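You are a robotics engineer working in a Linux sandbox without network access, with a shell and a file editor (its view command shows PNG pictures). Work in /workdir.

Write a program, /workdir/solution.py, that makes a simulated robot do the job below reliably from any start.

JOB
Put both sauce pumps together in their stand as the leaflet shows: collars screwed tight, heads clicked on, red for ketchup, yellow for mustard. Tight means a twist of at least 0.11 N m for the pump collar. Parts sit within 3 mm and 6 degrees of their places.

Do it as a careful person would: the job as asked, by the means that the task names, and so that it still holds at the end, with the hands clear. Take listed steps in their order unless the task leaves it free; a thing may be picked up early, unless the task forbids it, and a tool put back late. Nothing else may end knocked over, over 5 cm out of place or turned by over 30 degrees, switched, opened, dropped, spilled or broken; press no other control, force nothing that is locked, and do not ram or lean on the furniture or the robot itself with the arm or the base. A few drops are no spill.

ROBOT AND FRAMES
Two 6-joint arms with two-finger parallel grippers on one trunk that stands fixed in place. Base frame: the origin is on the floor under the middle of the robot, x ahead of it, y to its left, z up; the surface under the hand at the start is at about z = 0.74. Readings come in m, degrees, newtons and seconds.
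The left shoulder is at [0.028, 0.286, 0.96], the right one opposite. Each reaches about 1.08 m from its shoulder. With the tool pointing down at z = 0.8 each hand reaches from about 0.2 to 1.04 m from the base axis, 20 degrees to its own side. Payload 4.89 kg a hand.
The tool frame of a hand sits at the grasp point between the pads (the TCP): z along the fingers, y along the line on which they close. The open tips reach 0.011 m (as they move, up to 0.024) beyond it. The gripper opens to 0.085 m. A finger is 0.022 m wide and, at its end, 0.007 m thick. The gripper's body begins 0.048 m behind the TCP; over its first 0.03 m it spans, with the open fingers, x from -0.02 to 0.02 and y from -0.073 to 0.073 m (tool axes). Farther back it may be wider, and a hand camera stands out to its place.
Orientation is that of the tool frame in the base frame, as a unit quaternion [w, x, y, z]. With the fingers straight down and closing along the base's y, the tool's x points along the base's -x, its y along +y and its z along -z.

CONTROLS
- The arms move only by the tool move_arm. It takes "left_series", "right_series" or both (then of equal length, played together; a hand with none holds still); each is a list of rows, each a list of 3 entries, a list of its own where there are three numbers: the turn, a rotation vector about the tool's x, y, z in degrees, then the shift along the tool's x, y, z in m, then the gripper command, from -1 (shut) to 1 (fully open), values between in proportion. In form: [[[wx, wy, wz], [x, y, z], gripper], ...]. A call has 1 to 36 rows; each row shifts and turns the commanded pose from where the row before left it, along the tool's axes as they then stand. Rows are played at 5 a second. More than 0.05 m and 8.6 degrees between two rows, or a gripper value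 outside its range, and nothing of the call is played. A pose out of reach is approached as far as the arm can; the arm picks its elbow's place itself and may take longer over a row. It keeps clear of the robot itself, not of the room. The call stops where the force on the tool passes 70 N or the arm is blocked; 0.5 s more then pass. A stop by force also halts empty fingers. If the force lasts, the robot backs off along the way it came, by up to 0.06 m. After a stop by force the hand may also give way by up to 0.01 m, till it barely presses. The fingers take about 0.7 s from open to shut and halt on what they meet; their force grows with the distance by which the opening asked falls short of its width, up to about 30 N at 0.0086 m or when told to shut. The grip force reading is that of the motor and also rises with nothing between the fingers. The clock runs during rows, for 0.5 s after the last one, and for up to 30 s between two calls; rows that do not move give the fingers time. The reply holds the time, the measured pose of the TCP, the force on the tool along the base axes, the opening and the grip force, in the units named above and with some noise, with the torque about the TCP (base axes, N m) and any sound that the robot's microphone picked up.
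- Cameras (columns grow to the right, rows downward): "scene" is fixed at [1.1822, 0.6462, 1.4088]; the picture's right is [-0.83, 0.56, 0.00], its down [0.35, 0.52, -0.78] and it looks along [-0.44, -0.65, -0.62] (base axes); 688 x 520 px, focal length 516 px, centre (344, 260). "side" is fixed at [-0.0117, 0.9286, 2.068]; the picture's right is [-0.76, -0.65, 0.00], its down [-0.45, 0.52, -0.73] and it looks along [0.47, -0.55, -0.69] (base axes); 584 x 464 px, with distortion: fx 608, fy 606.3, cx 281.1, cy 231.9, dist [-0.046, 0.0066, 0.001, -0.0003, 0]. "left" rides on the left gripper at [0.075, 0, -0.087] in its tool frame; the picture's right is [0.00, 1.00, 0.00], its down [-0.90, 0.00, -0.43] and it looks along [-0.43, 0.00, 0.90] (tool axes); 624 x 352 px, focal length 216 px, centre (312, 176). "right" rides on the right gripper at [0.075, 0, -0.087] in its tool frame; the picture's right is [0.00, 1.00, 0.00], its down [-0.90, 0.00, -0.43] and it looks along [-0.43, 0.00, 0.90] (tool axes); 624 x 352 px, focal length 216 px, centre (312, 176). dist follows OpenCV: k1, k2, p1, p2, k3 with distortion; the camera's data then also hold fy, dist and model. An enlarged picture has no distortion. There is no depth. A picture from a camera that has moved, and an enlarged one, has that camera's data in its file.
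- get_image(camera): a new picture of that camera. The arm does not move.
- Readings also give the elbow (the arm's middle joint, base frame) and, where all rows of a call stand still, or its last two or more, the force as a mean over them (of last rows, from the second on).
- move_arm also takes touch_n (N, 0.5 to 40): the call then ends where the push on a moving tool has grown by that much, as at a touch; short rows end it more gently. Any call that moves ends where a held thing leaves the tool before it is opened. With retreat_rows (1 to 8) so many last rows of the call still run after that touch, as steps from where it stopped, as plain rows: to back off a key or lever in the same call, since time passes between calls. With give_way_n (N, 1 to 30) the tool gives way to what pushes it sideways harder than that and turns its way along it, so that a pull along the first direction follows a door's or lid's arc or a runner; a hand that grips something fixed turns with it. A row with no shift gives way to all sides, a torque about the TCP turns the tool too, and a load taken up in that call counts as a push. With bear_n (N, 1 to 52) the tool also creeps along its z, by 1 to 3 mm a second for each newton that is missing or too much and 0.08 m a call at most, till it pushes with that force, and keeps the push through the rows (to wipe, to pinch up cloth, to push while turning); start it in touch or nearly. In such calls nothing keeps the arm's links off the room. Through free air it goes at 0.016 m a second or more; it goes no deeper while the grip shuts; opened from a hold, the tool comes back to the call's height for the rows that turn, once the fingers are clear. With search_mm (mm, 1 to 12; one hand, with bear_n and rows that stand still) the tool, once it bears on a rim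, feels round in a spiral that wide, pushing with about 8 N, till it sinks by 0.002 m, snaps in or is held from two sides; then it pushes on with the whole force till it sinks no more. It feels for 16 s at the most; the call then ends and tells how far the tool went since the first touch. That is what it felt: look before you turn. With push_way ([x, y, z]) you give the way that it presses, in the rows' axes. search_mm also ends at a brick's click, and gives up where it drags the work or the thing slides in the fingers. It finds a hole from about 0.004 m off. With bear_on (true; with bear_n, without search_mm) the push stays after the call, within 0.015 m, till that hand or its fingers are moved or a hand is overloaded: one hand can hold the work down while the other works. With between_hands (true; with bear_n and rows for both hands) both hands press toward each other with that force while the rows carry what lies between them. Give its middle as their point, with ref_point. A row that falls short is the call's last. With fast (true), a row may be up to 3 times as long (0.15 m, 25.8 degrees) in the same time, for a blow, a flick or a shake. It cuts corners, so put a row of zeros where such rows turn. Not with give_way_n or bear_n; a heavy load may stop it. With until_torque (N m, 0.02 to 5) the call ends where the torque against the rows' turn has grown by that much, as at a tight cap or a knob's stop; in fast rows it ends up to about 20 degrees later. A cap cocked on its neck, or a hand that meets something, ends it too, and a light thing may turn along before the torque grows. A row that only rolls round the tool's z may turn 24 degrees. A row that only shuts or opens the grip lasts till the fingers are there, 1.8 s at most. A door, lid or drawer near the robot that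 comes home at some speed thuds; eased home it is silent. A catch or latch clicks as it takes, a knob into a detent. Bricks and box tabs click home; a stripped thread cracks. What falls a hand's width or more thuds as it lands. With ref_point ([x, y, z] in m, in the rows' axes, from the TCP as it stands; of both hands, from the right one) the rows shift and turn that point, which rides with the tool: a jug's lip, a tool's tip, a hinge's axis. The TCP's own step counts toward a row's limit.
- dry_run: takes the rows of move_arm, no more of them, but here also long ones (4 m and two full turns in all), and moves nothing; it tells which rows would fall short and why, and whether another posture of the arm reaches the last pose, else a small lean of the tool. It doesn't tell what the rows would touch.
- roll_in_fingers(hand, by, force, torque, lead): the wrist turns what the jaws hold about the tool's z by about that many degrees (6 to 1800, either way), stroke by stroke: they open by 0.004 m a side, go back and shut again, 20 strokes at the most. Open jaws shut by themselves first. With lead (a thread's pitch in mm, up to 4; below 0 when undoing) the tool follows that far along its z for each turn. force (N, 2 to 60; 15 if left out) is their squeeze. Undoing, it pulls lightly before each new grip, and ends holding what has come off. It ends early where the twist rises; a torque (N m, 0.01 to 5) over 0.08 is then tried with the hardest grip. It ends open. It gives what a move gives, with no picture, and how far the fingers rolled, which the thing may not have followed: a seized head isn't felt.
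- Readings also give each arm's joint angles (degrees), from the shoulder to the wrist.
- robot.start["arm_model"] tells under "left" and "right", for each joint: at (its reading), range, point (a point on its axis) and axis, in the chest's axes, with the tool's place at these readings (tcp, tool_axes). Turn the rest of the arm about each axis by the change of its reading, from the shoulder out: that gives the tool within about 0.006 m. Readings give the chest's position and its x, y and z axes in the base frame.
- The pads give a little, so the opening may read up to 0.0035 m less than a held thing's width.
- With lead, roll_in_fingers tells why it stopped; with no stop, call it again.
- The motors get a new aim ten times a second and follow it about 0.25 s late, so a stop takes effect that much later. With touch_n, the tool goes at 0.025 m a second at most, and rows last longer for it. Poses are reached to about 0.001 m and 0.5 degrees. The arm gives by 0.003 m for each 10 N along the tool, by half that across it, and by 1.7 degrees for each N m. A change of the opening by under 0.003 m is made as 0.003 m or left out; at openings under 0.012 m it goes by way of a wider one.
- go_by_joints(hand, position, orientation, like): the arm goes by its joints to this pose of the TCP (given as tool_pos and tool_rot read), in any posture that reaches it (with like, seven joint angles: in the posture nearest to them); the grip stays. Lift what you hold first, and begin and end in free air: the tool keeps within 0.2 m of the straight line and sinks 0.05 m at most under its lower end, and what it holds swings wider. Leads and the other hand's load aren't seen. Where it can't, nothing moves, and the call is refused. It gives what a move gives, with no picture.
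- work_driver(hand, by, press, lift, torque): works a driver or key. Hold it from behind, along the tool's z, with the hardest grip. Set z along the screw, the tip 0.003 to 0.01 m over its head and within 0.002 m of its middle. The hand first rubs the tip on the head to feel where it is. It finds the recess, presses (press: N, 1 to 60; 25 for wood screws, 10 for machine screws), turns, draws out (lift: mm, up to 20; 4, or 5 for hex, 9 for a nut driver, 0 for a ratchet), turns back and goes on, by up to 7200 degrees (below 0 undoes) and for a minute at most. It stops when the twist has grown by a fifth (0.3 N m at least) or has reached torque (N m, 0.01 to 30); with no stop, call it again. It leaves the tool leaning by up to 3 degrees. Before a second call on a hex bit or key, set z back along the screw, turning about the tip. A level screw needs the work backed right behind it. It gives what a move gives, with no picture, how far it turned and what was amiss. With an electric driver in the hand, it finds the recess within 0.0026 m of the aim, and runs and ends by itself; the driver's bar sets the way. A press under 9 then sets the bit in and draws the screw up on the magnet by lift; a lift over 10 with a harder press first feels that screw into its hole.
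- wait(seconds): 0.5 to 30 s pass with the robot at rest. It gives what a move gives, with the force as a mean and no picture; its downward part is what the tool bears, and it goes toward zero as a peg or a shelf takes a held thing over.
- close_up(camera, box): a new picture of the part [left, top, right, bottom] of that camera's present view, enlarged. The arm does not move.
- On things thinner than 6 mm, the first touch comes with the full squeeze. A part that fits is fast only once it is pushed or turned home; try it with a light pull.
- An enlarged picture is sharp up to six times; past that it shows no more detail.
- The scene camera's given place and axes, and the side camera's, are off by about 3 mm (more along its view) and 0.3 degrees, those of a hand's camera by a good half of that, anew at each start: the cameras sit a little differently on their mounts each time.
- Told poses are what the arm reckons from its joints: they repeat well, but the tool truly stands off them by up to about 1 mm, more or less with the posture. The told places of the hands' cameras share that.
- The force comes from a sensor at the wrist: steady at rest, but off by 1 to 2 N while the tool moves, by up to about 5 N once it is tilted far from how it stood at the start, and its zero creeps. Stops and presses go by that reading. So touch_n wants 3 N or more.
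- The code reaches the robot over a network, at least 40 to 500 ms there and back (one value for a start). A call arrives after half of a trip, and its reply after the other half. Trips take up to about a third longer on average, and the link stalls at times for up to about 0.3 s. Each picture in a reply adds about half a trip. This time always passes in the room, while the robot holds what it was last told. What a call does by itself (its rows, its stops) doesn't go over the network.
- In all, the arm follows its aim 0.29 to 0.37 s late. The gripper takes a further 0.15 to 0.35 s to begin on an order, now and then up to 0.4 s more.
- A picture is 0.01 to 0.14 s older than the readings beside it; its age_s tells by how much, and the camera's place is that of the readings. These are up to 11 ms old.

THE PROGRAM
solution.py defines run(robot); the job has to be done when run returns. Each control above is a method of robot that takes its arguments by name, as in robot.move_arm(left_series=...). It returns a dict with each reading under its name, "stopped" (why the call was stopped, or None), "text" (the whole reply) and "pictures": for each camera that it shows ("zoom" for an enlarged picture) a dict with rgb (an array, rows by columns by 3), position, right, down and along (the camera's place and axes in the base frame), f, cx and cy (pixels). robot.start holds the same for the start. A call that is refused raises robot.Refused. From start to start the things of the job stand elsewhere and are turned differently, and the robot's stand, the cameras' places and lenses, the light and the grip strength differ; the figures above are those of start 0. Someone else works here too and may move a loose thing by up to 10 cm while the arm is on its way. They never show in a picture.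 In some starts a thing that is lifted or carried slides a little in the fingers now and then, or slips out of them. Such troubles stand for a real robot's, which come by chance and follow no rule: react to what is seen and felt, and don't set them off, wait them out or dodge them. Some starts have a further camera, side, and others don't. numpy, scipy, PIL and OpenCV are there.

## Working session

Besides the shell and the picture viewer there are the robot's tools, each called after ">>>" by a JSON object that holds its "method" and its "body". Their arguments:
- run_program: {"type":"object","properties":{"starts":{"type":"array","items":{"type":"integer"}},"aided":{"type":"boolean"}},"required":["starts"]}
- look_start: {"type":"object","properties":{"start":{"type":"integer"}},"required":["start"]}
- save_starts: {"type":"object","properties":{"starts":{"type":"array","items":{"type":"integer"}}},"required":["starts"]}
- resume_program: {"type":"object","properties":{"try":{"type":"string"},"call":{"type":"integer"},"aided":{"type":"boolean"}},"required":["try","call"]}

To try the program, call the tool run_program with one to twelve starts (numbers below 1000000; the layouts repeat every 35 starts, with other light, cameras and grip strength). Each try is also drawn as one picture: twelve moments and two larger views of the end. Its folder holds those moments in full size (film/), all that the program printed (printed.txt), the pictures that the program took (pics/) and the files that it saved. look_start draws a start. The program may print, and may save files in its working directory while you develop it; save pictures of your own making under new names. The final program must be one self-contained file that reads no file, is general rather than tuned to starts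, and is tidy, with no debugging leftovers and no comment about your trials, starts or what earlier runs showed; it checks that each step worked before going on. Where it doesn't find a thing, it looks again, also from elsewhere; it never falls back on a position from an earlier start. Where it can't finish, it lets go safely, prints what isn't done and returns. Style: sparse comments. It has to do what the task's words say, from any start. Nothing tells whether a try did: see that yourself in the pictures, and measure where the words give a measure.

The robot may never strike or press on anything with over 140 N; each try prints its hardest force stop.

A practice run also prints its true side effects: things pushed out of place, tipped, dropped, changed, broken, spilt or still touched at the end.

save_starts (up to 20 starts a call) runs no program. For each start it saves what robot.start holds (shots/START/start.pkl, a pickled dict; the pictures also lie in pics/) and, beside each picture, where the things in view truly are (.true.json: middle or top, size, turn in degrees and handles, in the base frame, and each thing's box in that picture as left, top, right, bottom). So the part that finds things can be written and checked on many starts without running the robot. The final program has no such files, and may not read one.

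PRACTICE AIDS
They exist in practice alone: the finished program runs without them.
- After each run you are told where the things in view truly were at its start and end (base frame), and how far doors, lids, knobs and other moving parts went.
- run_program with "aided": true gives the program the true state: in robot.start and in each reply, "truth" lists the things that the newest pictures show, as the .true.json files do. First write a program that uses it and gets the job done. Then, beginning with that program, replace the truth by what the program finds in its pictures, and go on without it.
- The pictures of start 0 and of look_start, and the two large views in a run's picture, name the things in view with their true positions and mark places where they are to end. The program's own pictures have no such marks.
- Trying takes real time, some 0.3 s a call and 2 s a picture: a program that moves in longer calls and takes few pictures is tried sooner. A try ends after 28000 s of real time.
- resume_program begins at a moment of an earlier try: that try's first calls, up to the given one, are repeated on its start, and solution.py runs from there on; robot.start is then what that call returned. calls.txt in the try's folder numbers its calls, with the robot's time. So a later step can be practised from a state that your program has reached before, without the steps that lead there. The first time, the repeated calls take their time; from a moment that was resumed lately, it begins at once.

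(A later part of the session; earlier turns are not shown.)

```bash
cd /workdir && sed -n 300,521p src/f_plan.py
```

```text
                return [T for A, B in legs for T in (*joint_line(name, A, B), B)]
        raise Trouble(f'the {name} arm has no free way')

    def placing(self, hand, part, G, width, pump):
        """The cost of the best way to put a part, held like this, on a pump or else on a board, and that way."""
        name, kind, solids = hand.name, part.kind, self.obstacles(part)
        opening, drop, neighbours = min(max(width + 0.012, 0.056 * (kind == 'barrel')), OPEN), 0.0, solids
        if pump:
            turns = spin([0] if kind == 'head' else np.arange(0, 360, 15) - bearing(pump.seat(kind)[:3, :3] @ G[:3, 1]))
            seats, mouths, costs, drop = pump.seat(kind) @ turns, pump.mouth(kind) @ turns, 0, drop_for(kind, G, width)
            neighbours = self.obstacles(part, *pump.parts.values())
        else:
            seats, costs = self.free_spots(part, G, width)
            mouths = shifted(seats, UP * 0.019)
        every = Placing(seats, mouths, G, opening, drop)
        costs = costs + strain(name, every.final, every.hover, every.away)
        costs += np.abs(joints_for(name, every.final)[0][:, 5]) / 300
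        if hand.held:
            near = pump and np.linalg.norm((hand.aim - every.hover[0])[:3, 3]) < 0.12
            costs += travel(name, hand.aim, every.hover) * (8 if near else 0.5)

        def crowding(k):
            way = Placing(seats[k], mouths[k], G, opening, drop)
            wide = clearance(name, np.array([way.final, way.hover, way.away]), skin(opening, 0.012), neighbours).min()
            tight = min(clearance(name, np.array([way.final, way.entry, way.hover]), skin(width), solids).min(),
                        clearance(name, drawn_back(way.final, 0, 0.02, BACK_OFF), skin(opening), solids).min())
            return np.inf if tight < 0.0003 or wide < 0.005 else max(1 - wide / 0.02, 0)

        cost, k = cheapest(costs, crowding, 6)
        return cost, None if k is None else Placing(seats[k], mouths[k], G, opening, drop)

    def free_spots(self, part, G, width):
        """Poses in which a part, held like this, may be stood or laid on a board, and their costs."""
        grid = np.array([(x, y, 0.008) for x in np.linspace(-0.08, 0.08, 5) for y in np.linspace(-0.06, 0.06, 3)])
        spots = np.vstack([apply(thing.T, grid) for thing in self.things if thing.kind in FLOORS[:2]] or [grid])
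        room = distance(spots[:, None] + np.outer((0.01, 0.04, 0.08), UP), self.obstacles(part, sunk=1), 0.12).min(1)
        turns, seats, costs = [(0, np.eye(4)), (8, frame(np.zeros(3), -UP, EX) @ inverse(G))], [], []
        if part.kind in LYING:
            turns.append((1, min(rests(LYING[part.kind], 360, range(0, 360, 10)), key=lambda T: (T @ G)[2, 2])))
        for cost, turn in turns:
            thing = Thing(part.kind, turn)
            turn = shifted(turn, -thing.middle * (1, 1, 0) - UP * lowest(thing))
            drop = max(-apply(turn @ G, skin(width))[:, 2].min(), 0)
            fits = room > np.abs(body(Thing(part.kind, turn))[:, :2]).max() + 0.008
            seats += [shifted(spin(np.arange(0, 360, 30)) @ turn, spot + UP * drop) for spot in spots]
            costs += [np.where(fits, cost + 4 * (1 - room / 0.12) + 8 * (drop > 0) + 200 * drop, np.inf).repeat(12)]
        seats = np.vstack(seats)
        pointing_away = 1 + seats[:, 0, 2] - seats[:, 2, 2]
        return seats, np.concatenate(costs) + 1.5 * pointing_away

    def passing(self, giver, part, G, width, pump):
        """The cost of the best way to hand over a part, held like this, and the giver's pose and the taker's grasp."""
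        taker, solids, found = self.other(giver), self.obstacles(part), {}
        grips = sorted(grips_for(part.kind, True), key=lambda grip: grip.cost)[:40]
        options = np.vstack([spin(np.arange(0, 360, 15)) @ grip.G for grip in grips])
        wide, opening = grips[0].width, grips[0].width + PASS_OPENING
        near = hand_solids(G, width)
        near += [solid for T in drawn_back(G, 0, 0.02, 0.04) for solid in hand_solids(T, width + PASS_OPENING)]
        own = Thing(part.kind, np.eye(4)).solids()
        fits = distance(apply(options, skin(opening, 0.02)), near + own, 0.004).min(1) > 0.003
        costs = np.where(fits, np.repeat([grip.cost for grip in grips], 24), np.inf)
        gives = MEETINGS @ G
        mine = strain(giver.name, gives, gives @ pose(-UP * BACK_OFF)) + angle(gives[:, :3, 2], -UP) / 90
        meetings, mine = MEETINGS[mine < np.inf], mine[mine < np.inf]

        def crowding(give, take):
            arm = arm_solids(giver.name, give, width)[12:]
            free = min(clearance(giver.name, drawn_back(give, 0, BACK_OFF), skin(width, 0.012), solids).min(),
                       clearance(taker.name, drawn_back(take, 0, HOVER), skin(opening, 0.012), solids + arm).min())
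            return 0 if free > 0.02 else np.inf

        def effort(k):
            H, takes = options[k], meetings @ options[k]
            room = min(distance(apply(drawn_back(H, 0, 0.01, 0.025, 0.045), skin(opening)), near + own).min(),
                       distance(apply(H, skin(wide)), near).min())
            if room < 0.003:
                return np.inf
            both = mine + strain(taker.name, takes, takes @ pose(-UP * HOVER)) + angle(takes[:, :3, 2], -UP) / 90
            both += self.placing(taker, part, H, wide, pump)[0]
            cost, n = cheapest(both, lambda n: crowding(meetings[n] @ G, takes[n]), 0)
            if n is not None:
                found[k] = meetings[n] @ G, Grasp(taker, takes[n], wide, opening, 0)
            return cost + 2 * max(1 - room / 0.007, 0)

        cost, k = cheapest(costs, effort, 4)
        return cost, found.get(k)

    def roughly_free(self, poses, width, solids):
        """A quick first test of which of many grasps keep the fingers off the floors and off other things."""
        free = np.zeros(len(poses), bool)
        for first in range(0, len(poses), 2000):
            some = first + np.flatnonzero(self.floor_room(apply(poses[first:first + 2000], skin(width, 1))) > 0.0013)
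            if len(some):
                fingers = apply(poses[some], skin(min(width + 0.008, OPEN), 0.03))
                free[some] = distance(fingers, solids, 0.002).min(1) > 0
        return free

    def grasp(self, part, hands, pump, lift=0.05, refused=(), relay=False):
        """The best grasp, if any, for taking a part to a pump (in a relay, by way of the other hand) or to a board."""
        grips, solids = grips_for(part.kind, pump is not None and not relay), self.obstacles(part)
        plumb, plan = abs(part.axis[2]) > 0.998, self.passing if relay else self.placing
        first = bearing(part.T[:3, :3].T @ (EX if plumb else UP))
        options = [(i, turn + first * (grip.step < 60)) for i, grip in enumerate(grips)
                   for turn in np.arange(0, 360, grip.step if plumb or grip.step == 60 else grip.step / 2)]
        index, turns = (np.array(column) for column in zip(*options))
        in_part, widths, costs, _ = (np.array(column)[index] for column in zip(*grips))
        poses = part.T @ spin(turns) @ in_part
        slant = angle(poses[:, :3, 2], -UP)
        costs = np.where(slant < 90, costs + slant / 60 + 10 * np.maximum(slant / 50 - 1, 0), np.inf)
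        for width in set(widths):
            some = np.flatnonzero((widths == width) & (costs < np.inf))
            costs[some[~self.roughly_free(poses[some], width, solids)]] = np.inf
        keep = np.flatnonzero(costs < np.inf)
        options, hovers = list(product(hands, keep)), poses[keep] @ pose(-UP * HOVER)
        totals = [costs[keep] + strain(hand.name, poses[keep], hovers, shifted(poses[keep], UP * lift))
                  + 0.8 * np.clip(0.5 - 4 * SIDE[hand.name] * part.T[1, 3], 0, 3)
                  + travel(hand.name, hand.aim, hovers) * (1 if len(hands) > 1 else 6) for hand in hands]
        onward, found = {}, {}

        def crowding(n):
            hand, k = options[n]
            T, width, key = poses[k], widths[k], (hand.name, index[k], turns[k] if part.kind == 'head' else 0)
            if onward.get(key) == np.inf or any(close(T, R, 0.01, 12) for R in refused):
                return np.inf
            if distance(apply(T, skin(width + 0.002)), part.solids()).min() < -0.0005:
                return np.inf
            way_in, best = drawn_back(T, 0, 0.01, 0.022, 0.035, 0.05, HOVER), np.inf
            for opening in np.minimum(width + np.array([0.016, 0.008]), OPEN):
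                off_floor = self.floor_room(apply(T, np.vstack([skin(width, 0.004), skin(opening, 0.004)]))) > 0.0013
                if off_floor and distance(apply(way_in, skin(opening)), part.solids()).min() > 0.002:
                    room = clearance(hand.name, way_in, skin(opening), solids).min()
                    cost = 2.5 * max(1 - room / 0.006, 0) + 0.5 * (opening < width + 0.01)
                    if room > 0 and cost < best:
                        best, found[n] = cost, Grasp(hand, T, width, opening, lift)
                    if best < 0.5:
                        break
            way_up = sweep(T, UP, np.linspace(0, lift, 5))
            if best == np.inf or clearance(hand.name, way_up, skin(width), solids).min() < 0:
                return np.inf
            if key not in onward:
                onward[key] = plan(hand, part, inverse(part.T) @ T, width, pump)[0]
            return best + onward[key]

        return found.get(cheapest(np.concatenate(totals), crowding, 10 if relay else 60)[1])

    def viewpoint(self, hand, points, reach, heights, square_to=np.zeros(3), avoid=(), screens=()):
        """A free pose from which the hand's camera sees the points, from about that far and at such an elevation."""
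        target, solids, other_arm, name = points.mean(0), self.obstacles(), self.other_arm(hand), hand.name
        shade = solids_of(thing for thing in self.things if thing.kind in BULKY and thing is not self.other(hand).held)
        grid = np.meshgrid(np.arange(0, 360, 20), heights, (-0.6, 0, 0.6), np.arange(0, 360, 30), (1, 0.75, 1.3))
        way, height, side, roll, scale = (values.ravel() for values in grid)
        back = heading(way) * np.cos(np.radians(height))[:, None] + np.outer(np.sin(np.radians(height)), UP)
        in_camera = frame(np.zeros(3), np.c_[side, np.full(len(side), -0.3), np.ones(len(side))], EX)
        sights = frame(target + reach * scale[:, None] * back, -back, heading(way + 90))
        poses = sights @ spin(roll) @ inverse(MOUNT @ in_camera)
        costs = strain(name, poses) + 2 * travel(name, hand.aim, poses) + angle(poses[:, :3, 2], -UP) / 90
        costs += 5 * (np.abs(heading(way) @ unit(square_to * (1, 1, 0))) - 0.4) ** 2
        costs += (scale != 1) + (height - heights[0]) ** 2 / 1000

        @lru_cache(None)
        def unseen(*eye):
            return np.mean(blocked(points, np.array(eye), shade + list(screens), 0.001))

        def trouble(k):
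            hidden = unseen(*at(poses[k] @ MOUNT).round(4))
            if hidden > 0.7 or clearance(name, poses[k], hand.skin(0.012), solids) < 0.025:
                return np.inf
            if clearance(name, poses[k], hand.skin(0.02), avoid) < 0.025:
                return np.inf
            return 4 * hidden + 2 * (clearance(name, poses[k], hand.skin(0.02), other_arm) < 0.025)

        k = cheapest(costs, trouble, 150)[1]
        if k is None:
            raise Trouble(f'the {name} camera has no view')
        return poses[k]

    def stroke(self, hand, point, lean, holder, solids):
        """The longest run of free poses in which a leaning hand turns about the upright through a point."""
        middle = frame(point, -UP, -EX)
        turns = SIDE[hand.name] * joints_for(hand.name, middle)[0][5] + np.arange(-160, 161, STROKE_STEP)
        poses, free = middle @ spin(turns) @ pose(-UP * abs(lean) * 0.00003, EY * lean) @ pose(-UP * TURN_PIVOT), True
        for T in (poses, poses @ pose(-UP * TURN_AWAY)):
            free &= np.isfinite(strain(hand.name, T))
            free &= clearance(hand.name, T, skin(TURN_OPENING, 0.012), solids + holder[12:]) > 0.012
            free &= clearance(hand.name, T, skin(TURN_OPENING, 0.012), holder[8:12]) > 0.002
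        return poses[max(np.split(np.arange(len(free)), np.flatnonzero(~free)), key=len)[1:32]]

    def crossed_grips(self, pump):
        """A hand, and two of its grips on the collar that lie about square to each other."""
        point, solids = at(pump.parts['cover'].T, z=TURN_HEIGHT), self.obstacles(*pump.built())
        hands = sorted(self.hands.values(), key=lambda hand: np.linalg.norm(at(hand.aim) - point))
        for apart, lean, hand in product((11, 6), (0, -12, 12, -24, 24, -36, 36), hands):
            stroke = self.stroke(hand, point, lean, [], solids)
            if len(stroke) > apart:
                first = np.argmin(travel(hand.name, hand.aim, stroke[:-apart]))
                return hand, stroke[[first, first + apart]]
        raise Trouble('no room for a hand at the collar')

    def wrench(self, pump, refused=()):
        """Which hand holds the barrel from the side and where, and the poses for the other's stroke on the collar."""
        axis, options, costs = pump.parts['cover'].T[:3, 3], [], []
        for (slant, height, back, cost), way, hand in product(HOLDS, range(0, 360, 10), self.hands.values()):
            T = frame(axis + UP * height, heading(way) - UP / np.tan(np.radians(slant)), -UP) @ pose(-UP * back)
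            cost += strain(hand.name, T, T @ pose(-UP * HOLD_AWAY)) + travel(hand.name, hand.aim, T)
            cost += 3 * sum(close(T, R, 0.03, 25) for R in refused)
            options += [(hand, T, lean) for lean in range(-36, 37, 12)]
            costs += [cost + abs(lean) / 10 for lean in range(-36, 37, 12)]
        solids, strokes = self.obstacles(*pump.built()), {}

        def crowding(k):
            holder, hold, lean = options[k]
            room = clearance(holder.name, drawn_back(hold, 0, 0.04, HOLD_AWAY), skin(HOLD_OPENING), solids).min()
            if room < 0.003:
                return np.inf
            holding = arm_solids(holder.name, hold, HOLD_WIDTH)
            strokes[k] = self.stroke(self.other(holder), axis + UP * TURN_HEIGHT, lean, holding, solids)
            return np.inf if len(strokes[k]) < 7 else 2 * max(1 - room / 0.02, 0) + 20 / len(strokes[k]) - 0.64

        k = cheapest(np.array(costs), crowding)[1]
        if k is None:
            raise Trouble('no room for two hands at the pump')
        return *options[k][:2], strokes[k]
```

```bash
cd /workdir && cat dev/debug.py && cat dev/ov.py && cat dev/resume.py && cat dev/t7.py && ls runs/041_start84 runs/041_start84/ov | head -80
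```

```text
import os, pickle, time, traceback
np.set_printoptions(precision=1, suppress=True, linewidth=200, sign=' ')
_D = {'n': 0, 'truth': [], 'log': open('log.txt', 'w'), 'pics': 0, 't0': time.process_time()}
_N = {'sauce jar': 'jar', 'steel jar cover': 'cover', 'pump barrel': 'barrel', 'valve ball': 'ball', 'pump spring': 'spring', 'pump plunger': 'plunger',
      'pump collar': 'collar', 'red pump head': 'head', 'yellow pump head': 'head', 'sauce pump stand': 'stand'}


def _log(*a):
    print(*a, file=_D['log'], flush=True)


def _err(thing):
    c = thing.middle if thing.kind != 'head' else at(thing.T, 0.0155, 0, 0.011)
    tr = [t for t in _D['truth'] if _N.get(t['name']) == thing.kind]
    if not tr:
        return ''
    t = min(tr, key=lambda t: np.linalg.norm(c - t['centre']))
    return f" TRUE err {(c - t['centre']) * 1000} tilt {t['tilt']}"


def _overlay(view, things, others):
    im = np.ascontiguousarray(view.rgb.astype(np.uint8))
    for t in things:
        for u, v in contour(t, view, others)[1]:
            cv2.circle(im, (int(round(u)), int(round(v))), 1, (255, 0, 255), -1)
    return im


def _save(name, im):
    os.makedirs('ov', exist_ok=True)
    _D['n'] += 1
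    cv2.imwrite(f"ov/{_D['n']:03d}_{name}.jpg", im[..., ::-1], [cv2.IMWRITE_JPEG_QUALITY, 88])
    return _D['n']


def debug(what, *a):
    if what == 'start':
        robot = a[0]
        class Spy:
            Refused = robot.Refused
            start = robot.start
            def __getattr__(self, name):
                def call(**k):
                    r = getattr(robot, name)(**k)
                    _D['calls'] = _D.get('calls', 0) + 1
                    if r.get('truth'):
                        _D['truth'] = r['truth'] + [t for t in _D['truth'] if name == 'close_up' and _D.get('last') == 'close_up' and not any(
                            o['name'] == t['name'] and np.linalg.norm(np.subtract(o['centre'], t['centre'])) < 0.004 for o in r['truth'])]
                    _D['last'] = name
                    return r
                return call
        return Spy()
    if what == 'note':
        _log(' ', a[0])
        if a[0].startswith('==='):
            _log(f"   call {_D.get('calls')} cpu {time.process_time() - _D['t0']:.0f}")
            if len(a) > 1:
                job = a[1]
                os.makedirs('state', exist_ok=True)
                pickle.dump({'things': [(t.kind, t.T, t.colour, t.score) for t in job.things],
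                             'pumps': [{k: job.things.index(p) for k, p in q.parts.items()} for q in job.pumps],
                             'hands': {n: {k: v for k, v in vars(h).items() if k != 'held'} for n, h in job.hands.items()}}, open(f"state/{_D.get('calls')}.pkl", 'wb'))
    elif what == 'play':
        job, paths, options, r = a
        job.reading = r
        extra = [l for l in r['text'].split('\n') if l and not l.startswith(('left_', 'right_', 'chest', 'time_s', 'left joints', 'right joints', 'stopped'))]
        if r['stopped'] or extra or any(not close(job.tool(h), P[-1], 0.0025, 1.5) and len(P) <= 36 for h, P in paths.items()):
            h = next(iter(paths))
            _log(f"    [{_D.get('calls')} t{r['time_s']}] {h.name} at {job.tool(h)[:3, 3] * 1000} F {job.read(h, 'force')} gap {job.read(h, 'finger_gap') * 1000:.1f} {options} {(r['stopped'] or '')[:70]} {extra}")
    elif what == 'view':
        a[2].call = _D.get('calls')
        a[2].name = a[1].name
    elif what == 'fit':
        job, tag, views, thing, before, others, *score = a
        n = _save(f'{tag}_{thing.kind}', np.hstack([_overlay(v, [thing], others) for v in views]))
        os.makedirs('fits', exist_ok=True)
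        pickle.dump({'tag': tag, 'kind': thing.kind, 'T': thing.T, 'before': before, 'things': [(t.kind, t.T, t.colour) for t in job.things], 'truth': _D['truth'],
                     'views': [(v.call, v.name, v.eye, job.hands[v.name].gap, job.hands[v.name].mount_error) for v in views]}, open(f'fits/{n:03d}.pkl', 'wb'))
        old = Thing(thing.kind, before)
        _log(f"    #{n} {tag} {thing.kind} s{thing.score:.2f} seen {thing.seen:.2f}" + (f' judged {score[0]:.2f}' if score else '') +
             f" moved {(thing.middle - old.middle) * 1000} {angle(thing.axis, old.axis):.1f}d tilt {angle(thing.axis, UP):.1f}" + _err(thing))
    elif what == 'survey':
        job, views = a
        ims = [cv2.resize(_overlay(v, job.things, job.others()), None, fx=0.6, fy=0.6, interpolation=cv2.INTER_AREA) for v in views]
        n = _save('survey', np.vstack([np.hstack(ims[i:i + 4]) for i in range(0, len(ims), 4)]))
        _log(f'  #{n} survey ' + '; '.join(f'{t.kind[:6]} {t.score:.2f}' + (f' t{angle(t.axis, UP):.0f}' if t.axis[2] < 0.998 else '') for t in job.things))
    elif what == 'grasp':
        job, part, g = a
        G = inverse(part.T) @ g.T
        _log(f"    grasp {g.hand.name} {part.kind} at {part.middle * 1000} tilt {angle(part.axis, UP):.0f} lean {angle(g.T[:3, 2], -UP):.0f}/{angle(G[:3, 2], -UP):.0f} low {finger_low(G, g.width) * 1000:.1f} open {g.opening * 1000:.0f}")
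    elif what == 'trouble':
        _log(f"  TROUBLE [{_D.get('calls')} t{a[0].reading['time_s']}] {type(a[1]).__name__}: {a[1]}")
import sys,glob,cv2,numpy as np
# usage: ov.py run_start idx... [cols]
d=f'/workdir/runs/{sys.argv[1]}/ov/'
ims=[]
for a in sys.argv[2:]:
    im=cv2.imread(glob.glob(d+f'{int(a):03d}_*')[0])
    if im.shape[0]==352:
        for k in range(im.shape[1]//624):
            p=im[:,k*624:(k+1)*624].copy(); cv2.putText(p,a,(4,18),0,0.6,(0,255,255),2); ims.append(p)
    else: cv2.imwrite('/tmp/m.png',im); sys.exit()
if len(ims)%2: ims.append(ims[0]*0)
cv2.imwrite('/tmp/m.png',np.vstack([np.hstack(ims[i:i+2]) for i in range(0,len(ims),2)]))
import sys,subprocess,pickle,base64
run,call,body=sys.argv[1:4]
state=base64.b64encode(open(f'/workdir/runs/{run}/state/{call}.pkl','rb').read())
open('/tmp/_res.py','w').write(f'''
import base64
def run(robot):
    S=pickle.loads(base64.b64decode({state!r}))
    spy=debug('start',robot)
    start=dict(robot.start); start['pictures']={{n:robot.get_image(camera=n)['pictures'][n] for n in SIDE}}
    spy.start=start
    job=Job(spy)
    for n,d in S['hands'].items():
        vars(job.hands[n]).update({{k:v for k,v in d.items() if k in ('aim','gap','grip','mount_error','calm')}})
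    job.things=[Thing(*t[:3]) for t in S['things']]
    for t,s in zip(job.things,S['things']): t.score=s[3] if len(s)>3 else 0.4
    for p,d in zip(job.pumps,S['pumps']): p.parts={{k:job.things[i] for k,i in d.items()}}
    resumed(job,robot)

'''+open(body).read())
subprocess.run(['python3','/workdir/dev/build.py','/tmp/_res.py'])
exec(open('/workdir/dev/off.py').read())
from multiprocessing import Pool
def one(s):
    P=load(s); TR=[x for x in map(from_truth,truths(P)) if x]; V=views_of(P); t0=time.time()
    se=Search(V,(0.37,-0.65),(1.17,0.65)); known=[]; msg=[]
    for kind,n in (('left board',1),('right board',1),('stand',1),('leaflet',1),('jar',2),('cover',2),('head',2),('barrel',2),('collar',2),('plunger',2),('spring',2),('ball',2)):
        t1=time.time(); F=se.find(kind,n,known,lambda t:True); known+=F; m=f'{kind[:6]}:'; bad=len(F)<n
        for t in F:
            c=t.middle if kind!='head' else at(t.T,0.0155,0,0.011)
            tr=[x for x in TR if x[0]==kind]
            x=min(tr,key=lambda x:np.linalg.norm(x[1]-c)) if tr else None
            if x and (np.linalg.norm(x[1]-c)<0.1 or kind!='head'):
                e=np.linalg.norm(c-x[1])*1000; dt=abs(angle(t.axis,UP)-x[2])
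                m+=f' {t.score:.2f}'+(f' y{wrap(bearing(t.T[:3,0])-x[3]):.0f}' if kind=='stand' else '')
                if e>(3.5 if kind!='head' else 7) or (dt>4 and kind!='ball'): m+=f'[e={(c-x[1])*1000} tilt {angle(t.axis,UP):.0f}/{x[2]}]'
            else: m+=f' {t.score:.2f}'+(f'{t.colour[0]}' if kind=='head' else '')+(f' {t.T[:2,3]*1000} {bearing(t.T[:3,0]):.0f}' if kind=='leaflet' else '')
        rest=[t for t in se.tried if all(np.linalg.norm(t.middle-f.middle)>0.03 for f in F)]
        if bad: m+=' MISSING'
        if rest and (bad or 'board' not in kind): b=max(rest,key=lambda t:t.score); m+=f' ({b.score:.2f})'
        msg.append(m)
    pickle.dump([(t.kind,t.T,t.colour) for t in known],open(f'/tmp/found{s}.pkl','wb'))
    return f'START {s} {time.time()-t0:.0f}s '+'; '.join(msg)
if __name__=='__main__':
    S=[int(a) for a in sys.argv[1:]] or STARTS
    with Pool(2) as p:
        for m in p.imap(one,S): print(m)
runs/041_start84:
calls.txt
film
film.png
fits
log.txt
ov
pics
printed.txt
solution.py
state

runs/041_start84/ov:
001_survey.jpg
002_inspect_jar.jpg
003_landmark_stand.jpg
004_twin_stand.jpg
005_part_jar.jpg
006_landmark_stand.jpg
007_twin_stand.jpg
008_part_jar.jpg
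009_landmark_stand.jpg
010_twin_stand.jpg
011_part_jar.jpg
012_inspect_jar.jpg
013_landmark_stand.jpg
014_twin_stand.jpg
015_part_jar.jpg
016_landmark_stand.jpg
017_twin_stand.jpg
018_part_jar.jpg
019_landmark_stand.jpg
020_twin_stand.jpg
021_part_jar.jpg
022_inspect_cover.jpg
023_landmark_jar.jpg
024_twin_jar.jpg
025_part_cover.jpg
026_landmark_jar.jpg
027_twin_jar.jpg
028_part_cover.jpg
029_inspect_cover.jpg
030_survey.jpg
031_inspect_cover.jpg
032_landmark_jar.jpg
033_twin_jar.jpg
034_part_cover.jpg
035_landmark_jar.jpg
036_twin_jar.jpg
037_part_cover.jpg
038_inspect_barrel.jpg
039_survey.jpg
040_inspect_barrel.jpg
041_landmark_cover.jpg
042_twin_cover.jpg
043_part_barrel.jpg
044_landmark_cover.jpg
045_twin_cover.jpg
046_part_barrel.jpg
047_inspect_barrel.jpg
048_landmark_cover.jpg
049_twin_cover.jpg
050_part_barrel.jpg
051_landmark_cover.jpg
052_twin_cover.jpg
053_part_barrel.jpg
054_inspect_ball.jpg
055_landmark_barrel.jpg
056_twin_barrel.jpg
057_part_ball.jpg
058_bore_barrel.jpg
059_inspect_ball.jpg
060_landmark_barrel.jpg
061_twin_barrel.jpg
062_part_ball.jpg
063_bore_barrel.jpg
064_inspect_spring.jpg
065_inspect_spring.jpg
066_inspect_spring.jpg
067_survey.jpg
```

```bash
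cd /workdir && grep -n "=== spring" -A70 runs/041_start84/log.txt | cut -c1-250 | head -120; python3 dev/ov.py 041_start84 64 65 66 68
```

```text
124:  === spring red
125-   call 232 cpu 68
126-    grasp left spring at [ 815.8  249.2  751.1] tilt 89 lean 16/75 low 31.0 open 36
127-    #64 inspect spring s0.54 seen 0.65 judged 0.42 moved [-3.7  0.6  0.1] 1.4d tilt 90.1 TRUE err [ 0.1  0.8  1.1] tilt 90
128-    #65 inspect spring s0.50 seen 0.67 judged 0.42 moved [ 1.9 -0.   0.3] 0.1d tilt 89.9 TRUE err [ 2.1  0.9  0.3] tilt 90
129-  TROUBLE [237 t503.6] Trouble: the spring cannot be taken as it lies
130-    #66 inspect spring s0.51 seen 0.67 judged 0.41 moved [-0.1  0.   0.3] 0.2d tilt 90.2 TRUE err [ 2.   0.9  0.2] tilt 90
131-  TROUBLE [239 t506.9] Trouble: the spring cannot be taken as it lies
132-  #67 survey left b 0.47; right  0.43; stand 0.39; leafle 0.45; head 0.52; head 0.46 t15; collar 0.33 t19; collar 0.33; plunge 0.47; plunge 0.37; spring 0.25 t89; spring 0.59 t90; jar 0.47; cover 0.54; barrel 0.52; ball 0.45; jar 0.51; cover 0.48
133-    #68 inspect spring s0.43 seen 0.65 judged 0.15 moved [-6.9  1.5  0.2] 0.6d tilt 90.4 TRUE err [-2.8  1.9  0.2] tilt 90
134-  TROUBLE [266 t553.6] Missing: the spring is not where it was
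135-  #69 survey left b 0.47; right  0.43; stand 0.39; leafle 0.45; head 0.52; head 0.46 t15; collar 0.33 t18; collar 0.33; plunge 0.47; plunge 0.37; spring 0.25 t89; jar 0.47; cover 0.54; barrel 0.52; ball 0.45; jar 0.51; cover 0.48; barrel 0.37; ba
136-  #70 survey left b 0.47; right  0.43; stand 0.39; leafle 0.45; head 0.52; head 0.46 t15; collar 0.33 t18; collar 0.33; plunge 0.47; plunge 0.37; spring 0.25 t90; jar 0.47; cover 0.54; barrel 0.52; ball 0.45; jar 0.51; cover 0.48; barrel 0.37; ba
137-    grasp left spring at [ 799.1  255.1  764.7] tilt 0 lean 0/0 low 31.0 open 36
138-    #71 inspect spring s0.10 seen 0.90 judged 0.03 moved [ 2.6  2.8  0.2] 0.2d tilt 0.3 TRUE err [-10.3   8.9  14.9] tilt 90
139-  TROUBLE [319 t638.2] Missing: the spring is not where it was
140-  #72 survey left b 0.47; right  0.43; stand 0.39; leafle 0.45; head 0.52; head 0.46 t15; collar 0.33 t18; collar 0.33; plunge 0.47; plunge 0.37; spring 0.25 t90; jar 0.47; cover 0.54; barrel 0.52; ball 0.45; jar 0.51; cover 0.48; barrel 0.37; ba
141-  #73 survey left b 0.47; right  0.43; stand 0.39; leafle 0.45; head 0.52; head 0.46 t15; collar 0.33 t18; collar 0.33; plunge 0.47; plunge 0.37; spring 0.25 t90; jar 0.47; cover 0.54; barrel 0.52; ball 0.45; jar 0.51; cover 0.48; barrel 0.37; ba
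142-    grasp left spring at [ 816.8  253.6  764.9] tilt 0 lean 0/0 low 31.0 open 36
143-    #74 inspect spring s0.14 seen 0.96 judged 0.07 moved [-0.1 -6.3 -0.2] 0.2d tilt 0.5 TRUE err [ 4.7 -1.7 14.6] tilt 90
144-  TROUBLE [372 t724.3] Missing: the spring is not where it was
145-  #75 survey left b 0.47; right  0.43; stand 0.39; leafle 0.45; head 0.52; head 0.46 t15; collar 0.33 t17; collar 0.33; plunge 0.47; plunge 0.37; spring 0.25 t91; jar 0.47; cover 0.54; barrel 0.52; ball 0.45; jar 0.51; cover 0.48; barrel 0.37; ba
146-  #76 survey left b 0.47; right  0.43; stand 0.39; leafle 0.45; head 0.52; head 0.46 t15; collar 0.33 t18; collar 0.33; plunge 0.47; plunge 0.37; spring 0.25 t91; jar 0.47; cover 0.54; barrel 0.52; ball 0.45; jar 0.51; cover 0.48; barrel 0.37; ba
147-    #77 bore barrel s0.64 seen 0.46 moved [ 0.7  0.2  0. ] 0.0d tilt 0.0 TRUE err [ 2.6  0.4  0. ] tilt 0
148-  bore spring 0.10
149-    grasp right spring at [ 627.2 -111.9  751.3] tilt 91 lean 46/45 low 26.0 open 36
150-    #78 inspect spring s0.37 seen 0.96 judged 0.34 moved [-1.4 -1.7 -0.4] 1.2d tilt 89.6 TRUE err [-2.3  0.4  0.9] tilt 90
151-  shut 20.0 for 20.0
152-    #79 landmark barrel s0.56 seen 0.17 moved [-2.3  0.4  0. ] 0.0d tilt 0.0 TRUE err [-0.4  0.6  0. ] tilt 0
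153-    #80 twin barrel s0.60 seen 0.39 moved [ 3.1  0.5 -1.7] 0.0d tilt 0.0 TRUE err [ 2.7  1.1 -1.7] tilt 0
154-    #81 part spring s0.43 seen 1.45 moved [-0.1  0.6  1.1] 0.7d tilt 0.6 TRUE err [-0.5  0.6  1. ] tilt 1
155-  lowered: short 0.3 of depth 23.5, drop 59.5
156-    #82 bore barrel s0.66 seen 0.46 moved [ 3.1 -0.5  0. ] 0.0d tilt 0.0 TRUE err [ 1.8  0.2  0. ] tilt 0
157-  bore spring 0.90
158-  seated: off [ 0.  0.  0.] tilt 0.0 yaw 0.0
159:  === spring yellow
160-   call 442 cpu 129
161-    #83 bore barrel s0.60 seen 0.46 moved [ 3.6 -0.1 -0. ] 0.0d tilt 0.0 TRUE err [ 2.5  0.2  0. ] tilt 0
162-  bore spring 0.10
163-  TROUBLE [446 t856.1] Missing: no spring is to be seen
164-  #84 survey left b 0.47; right  0.43; stand 0.39; leafle 0.45; head 0.52; head 0.46 t15; collar 0.33 t18; collar 0.33; plunge 0.47; plunge 0.37; jar 0.47; cover 0.54; barrel 0.52; ball 0.45; spring 0.25; jar 0.51; cover 0.48; barrel 0.37; ball 0
165-    grasp left spring at [ 816.   249.2  750.2] tilt 89 lean 16/75 low 31.0 open 36
166-    #85 inspect spring s0.52 seen 0.65 judged 0.44 moved [-3.9  0.6  0.4] 1.1d tilt 90.0 TRUE err [ 0.1  0.8  0.6] tilt 90
167-    #86 inspect spring s0.50 seen 0.67 judged 0.42 moved [ 1.9 -0.1  0.3] 0.2d tilt 90.1 TRUE err [ 2.   0.8  0.3] tilt 90
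168-  TROUBLE [476 t903.0] Trouble: the spring cannot be taken as it lies
169-  #87 survey left b 0.47; right  0.43; stand 0.39; leafle 0.45; head 0.52; head 0.46 t15; collar 0.33 t18; collar 0.33; plunge 0.47; plunge 0.37; spring 0.61 t89; jar 0.47; cover 0.54; barrel 0.52; ball 0.45; spring 0.25; jar 0.51; cover 0.48; ba
170-    grasp left spring at [ 815.7  249.2  751. ] tilt 89 lean 16/75 low 26.0 open 28
171-    #88 inspect spring s0.54 seen 0.65 judged 0.44 moved [-5.4  1.  -0.1] 0.7d tilt 89.7 TRUE err [-1.7  1.2  0.9] tilt 90
172-    #89 inspect spring s0.52 seen 0.68 judged 0.42 moved [ 3.6 -0.6  0.4] 0.4d tilt 90.0 TRUE err [ 1.9  0.7  0.5] tilt 90
173-  TROUBLE [506 t953.2] Trouble: the spring cannot be taken as it lies
174-    #90 inspect spring s0.50 seen 0.67 judged 0.41 moved [-0.2  0.3  0.2] 0.2d tilt 89.9 TRUE err [ 1.9  0.9  0.1] tilt 90
175-  TROUBLE [508 t956.2] Trouble: the spring cannot be taken as it lies
176-  #91 survey left b 0.47; right  0.43; stand 0.39; leafle 0.45; head 0.52; head 0.46 t15; collar 0.33 t18; collar 0.33; plunge 0.47; plunge 0.37; spring 0.61 t90; jar 0.47; cover 0.54; barrel 0.52; ball 0.45; spring 0.25; jar 0.51; cover 0.48; ba
177-    #92 inspect spring s0.45 seen 0.65 judged 0.15 moved [-1.4  0.8  0.5] 0.4d tilt 90.2 TRUE err [ 2.8  1.2  0.2] tilt 90
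178-  TROUBLE [535 t994.9] Missing: the spring is not where it was
179-  #93 survey left b 0.47; right  0.43; stand 0.39; leafle 0.45; head 0.52; head 0.46 t15; collar 0.33 t18; collar 0.33; plunge 0.47; plunge 0.37; jar 0.47; cover 0.54; barrel 0.52; ball 0.45; spring 0.25; jar 0.51; cover 0.48; barrel 0.37; ball 0
180-    [562 t1037.8] left at [  572.3     4.1  1046.8] F [ 0.1 -0.5 -0.6] gap 85.1 {}  []
181-  #94 survey left b 0.47; right  0.43; stand 0.39; leafle 0.45; head 0.52; head 0.46 t15; collar 0.33 t18; collar 0.33; plunge 0.47; plunge 0.37; jar 0.47; cover 0.54; barrel 0.52; ball 0.45; spring 0.25; jar 0.51; cover 0.48; barrel 0.37; ball 0
182-    grasp left spring at [ 801.3  254.2  764.9] tilt 0 lean 0/0 low 31.0 open 36
183-    #95 inspect spring s0.12 seen 0.96 judged 0.05 moved [-1.9 -0.4 -0.1] 0.2d tilt 0.1 TRUE err [-12.6   4.7  14.8] tilt 90
184-  TROUBLE [588 t1077.6] Missing: the spring is not where it was
185-  #96 survey left b 0.47; right  0.43; stand 0.39; leafle 0.45; head 0.52; head 0.46 t15; collar 0.33 t18; collar 0.33; plunge 0.47; plunge 0.37; jar 0.47; cover 0.54; barrel 0.52; ball 0.45; spring 0.25; jar 0.51; cover 0.48; barrel 0.37; ball 0
186-  #97 survey left b 0.47; right  0.43; stand 0.39; leafle 0.45; head 0.52; head 0.46 t15; collar 0.33 t18; collar 0.33; plunge 0.47; plunge 0.37; jar 0.47; cover 0.54; barrel 0.52; ball 0.45; spring 0.25; jar 0.51; cover 0.48; barrel 0.37; ball 0
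187-    #98 bore barrel s0.62 seen 0.46 moved [ 3.1 -0.2 -0. ] 0.0d tilt 0.0 TRUE err [ 2.   0.1  0. ] tilt 0
188-  bore spring 0.10
189-  TROUBLE [641 t1159.2] Missing: no spring is to be seen
190-  #99 survey left b 0.47; right  0.43; stand 0.39; leafle 0.45; head 0.52; head 0.46 t15; collar 0.33 t19; collar 0.33; plunge 0.47; plunge 0.37; jar 0.47; cover 0.54; barrel 0.52; ball 0.45; spring 0.25; jar 0.51; cover 0.48; barrel 0.37; ball 0
191-    grasp left spring at [ 813.9  249.6  751.2] tilt 89 lean 16/75 low 26.0 open 28
192-    #100 inspect spring s0.51 seen 0.66 judged 0.39 moved [-3.7  0.7 -0. ] 1.1d tilt 90.0 TRUE err [-1.8  1.3  1.1] tilt 90
193-    #101 inspect spring s0.51 seen 0.67 judged 0.41 moved [ 3.6 -0.5  0.4] 0.3d tilt 90.0 TRUE err [ 1.9  0.9  0.4] tilt 90
194-  TROUBLE [671 t1210.0] Trouble: the spring cannot be taken as it lies
195-  #102 survey left b 0.47; right  0.43; stand 0.39; leafle 0.45; head 0.52; head 0.46 t15; collar 0.33 t19; collar 0.33; plunge 0.47; plunge 0.37; spring 0.59 t90; jar 0.47; cover 0.54; barrel 0.52; ball 0.45; spring 0.25; jar 0.51; cover 0.48; b
196-    #103 inspect spring s0.43 seen 0.65 judged 0.16 moved [-6.6  1.5  0.4] 0.1d tilt 89.6 TRUE err [-2.6  1.8  0.2] tilt 90
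197-  TROUBLE [698 t1248.0] Missing: the spring is not where it was
```

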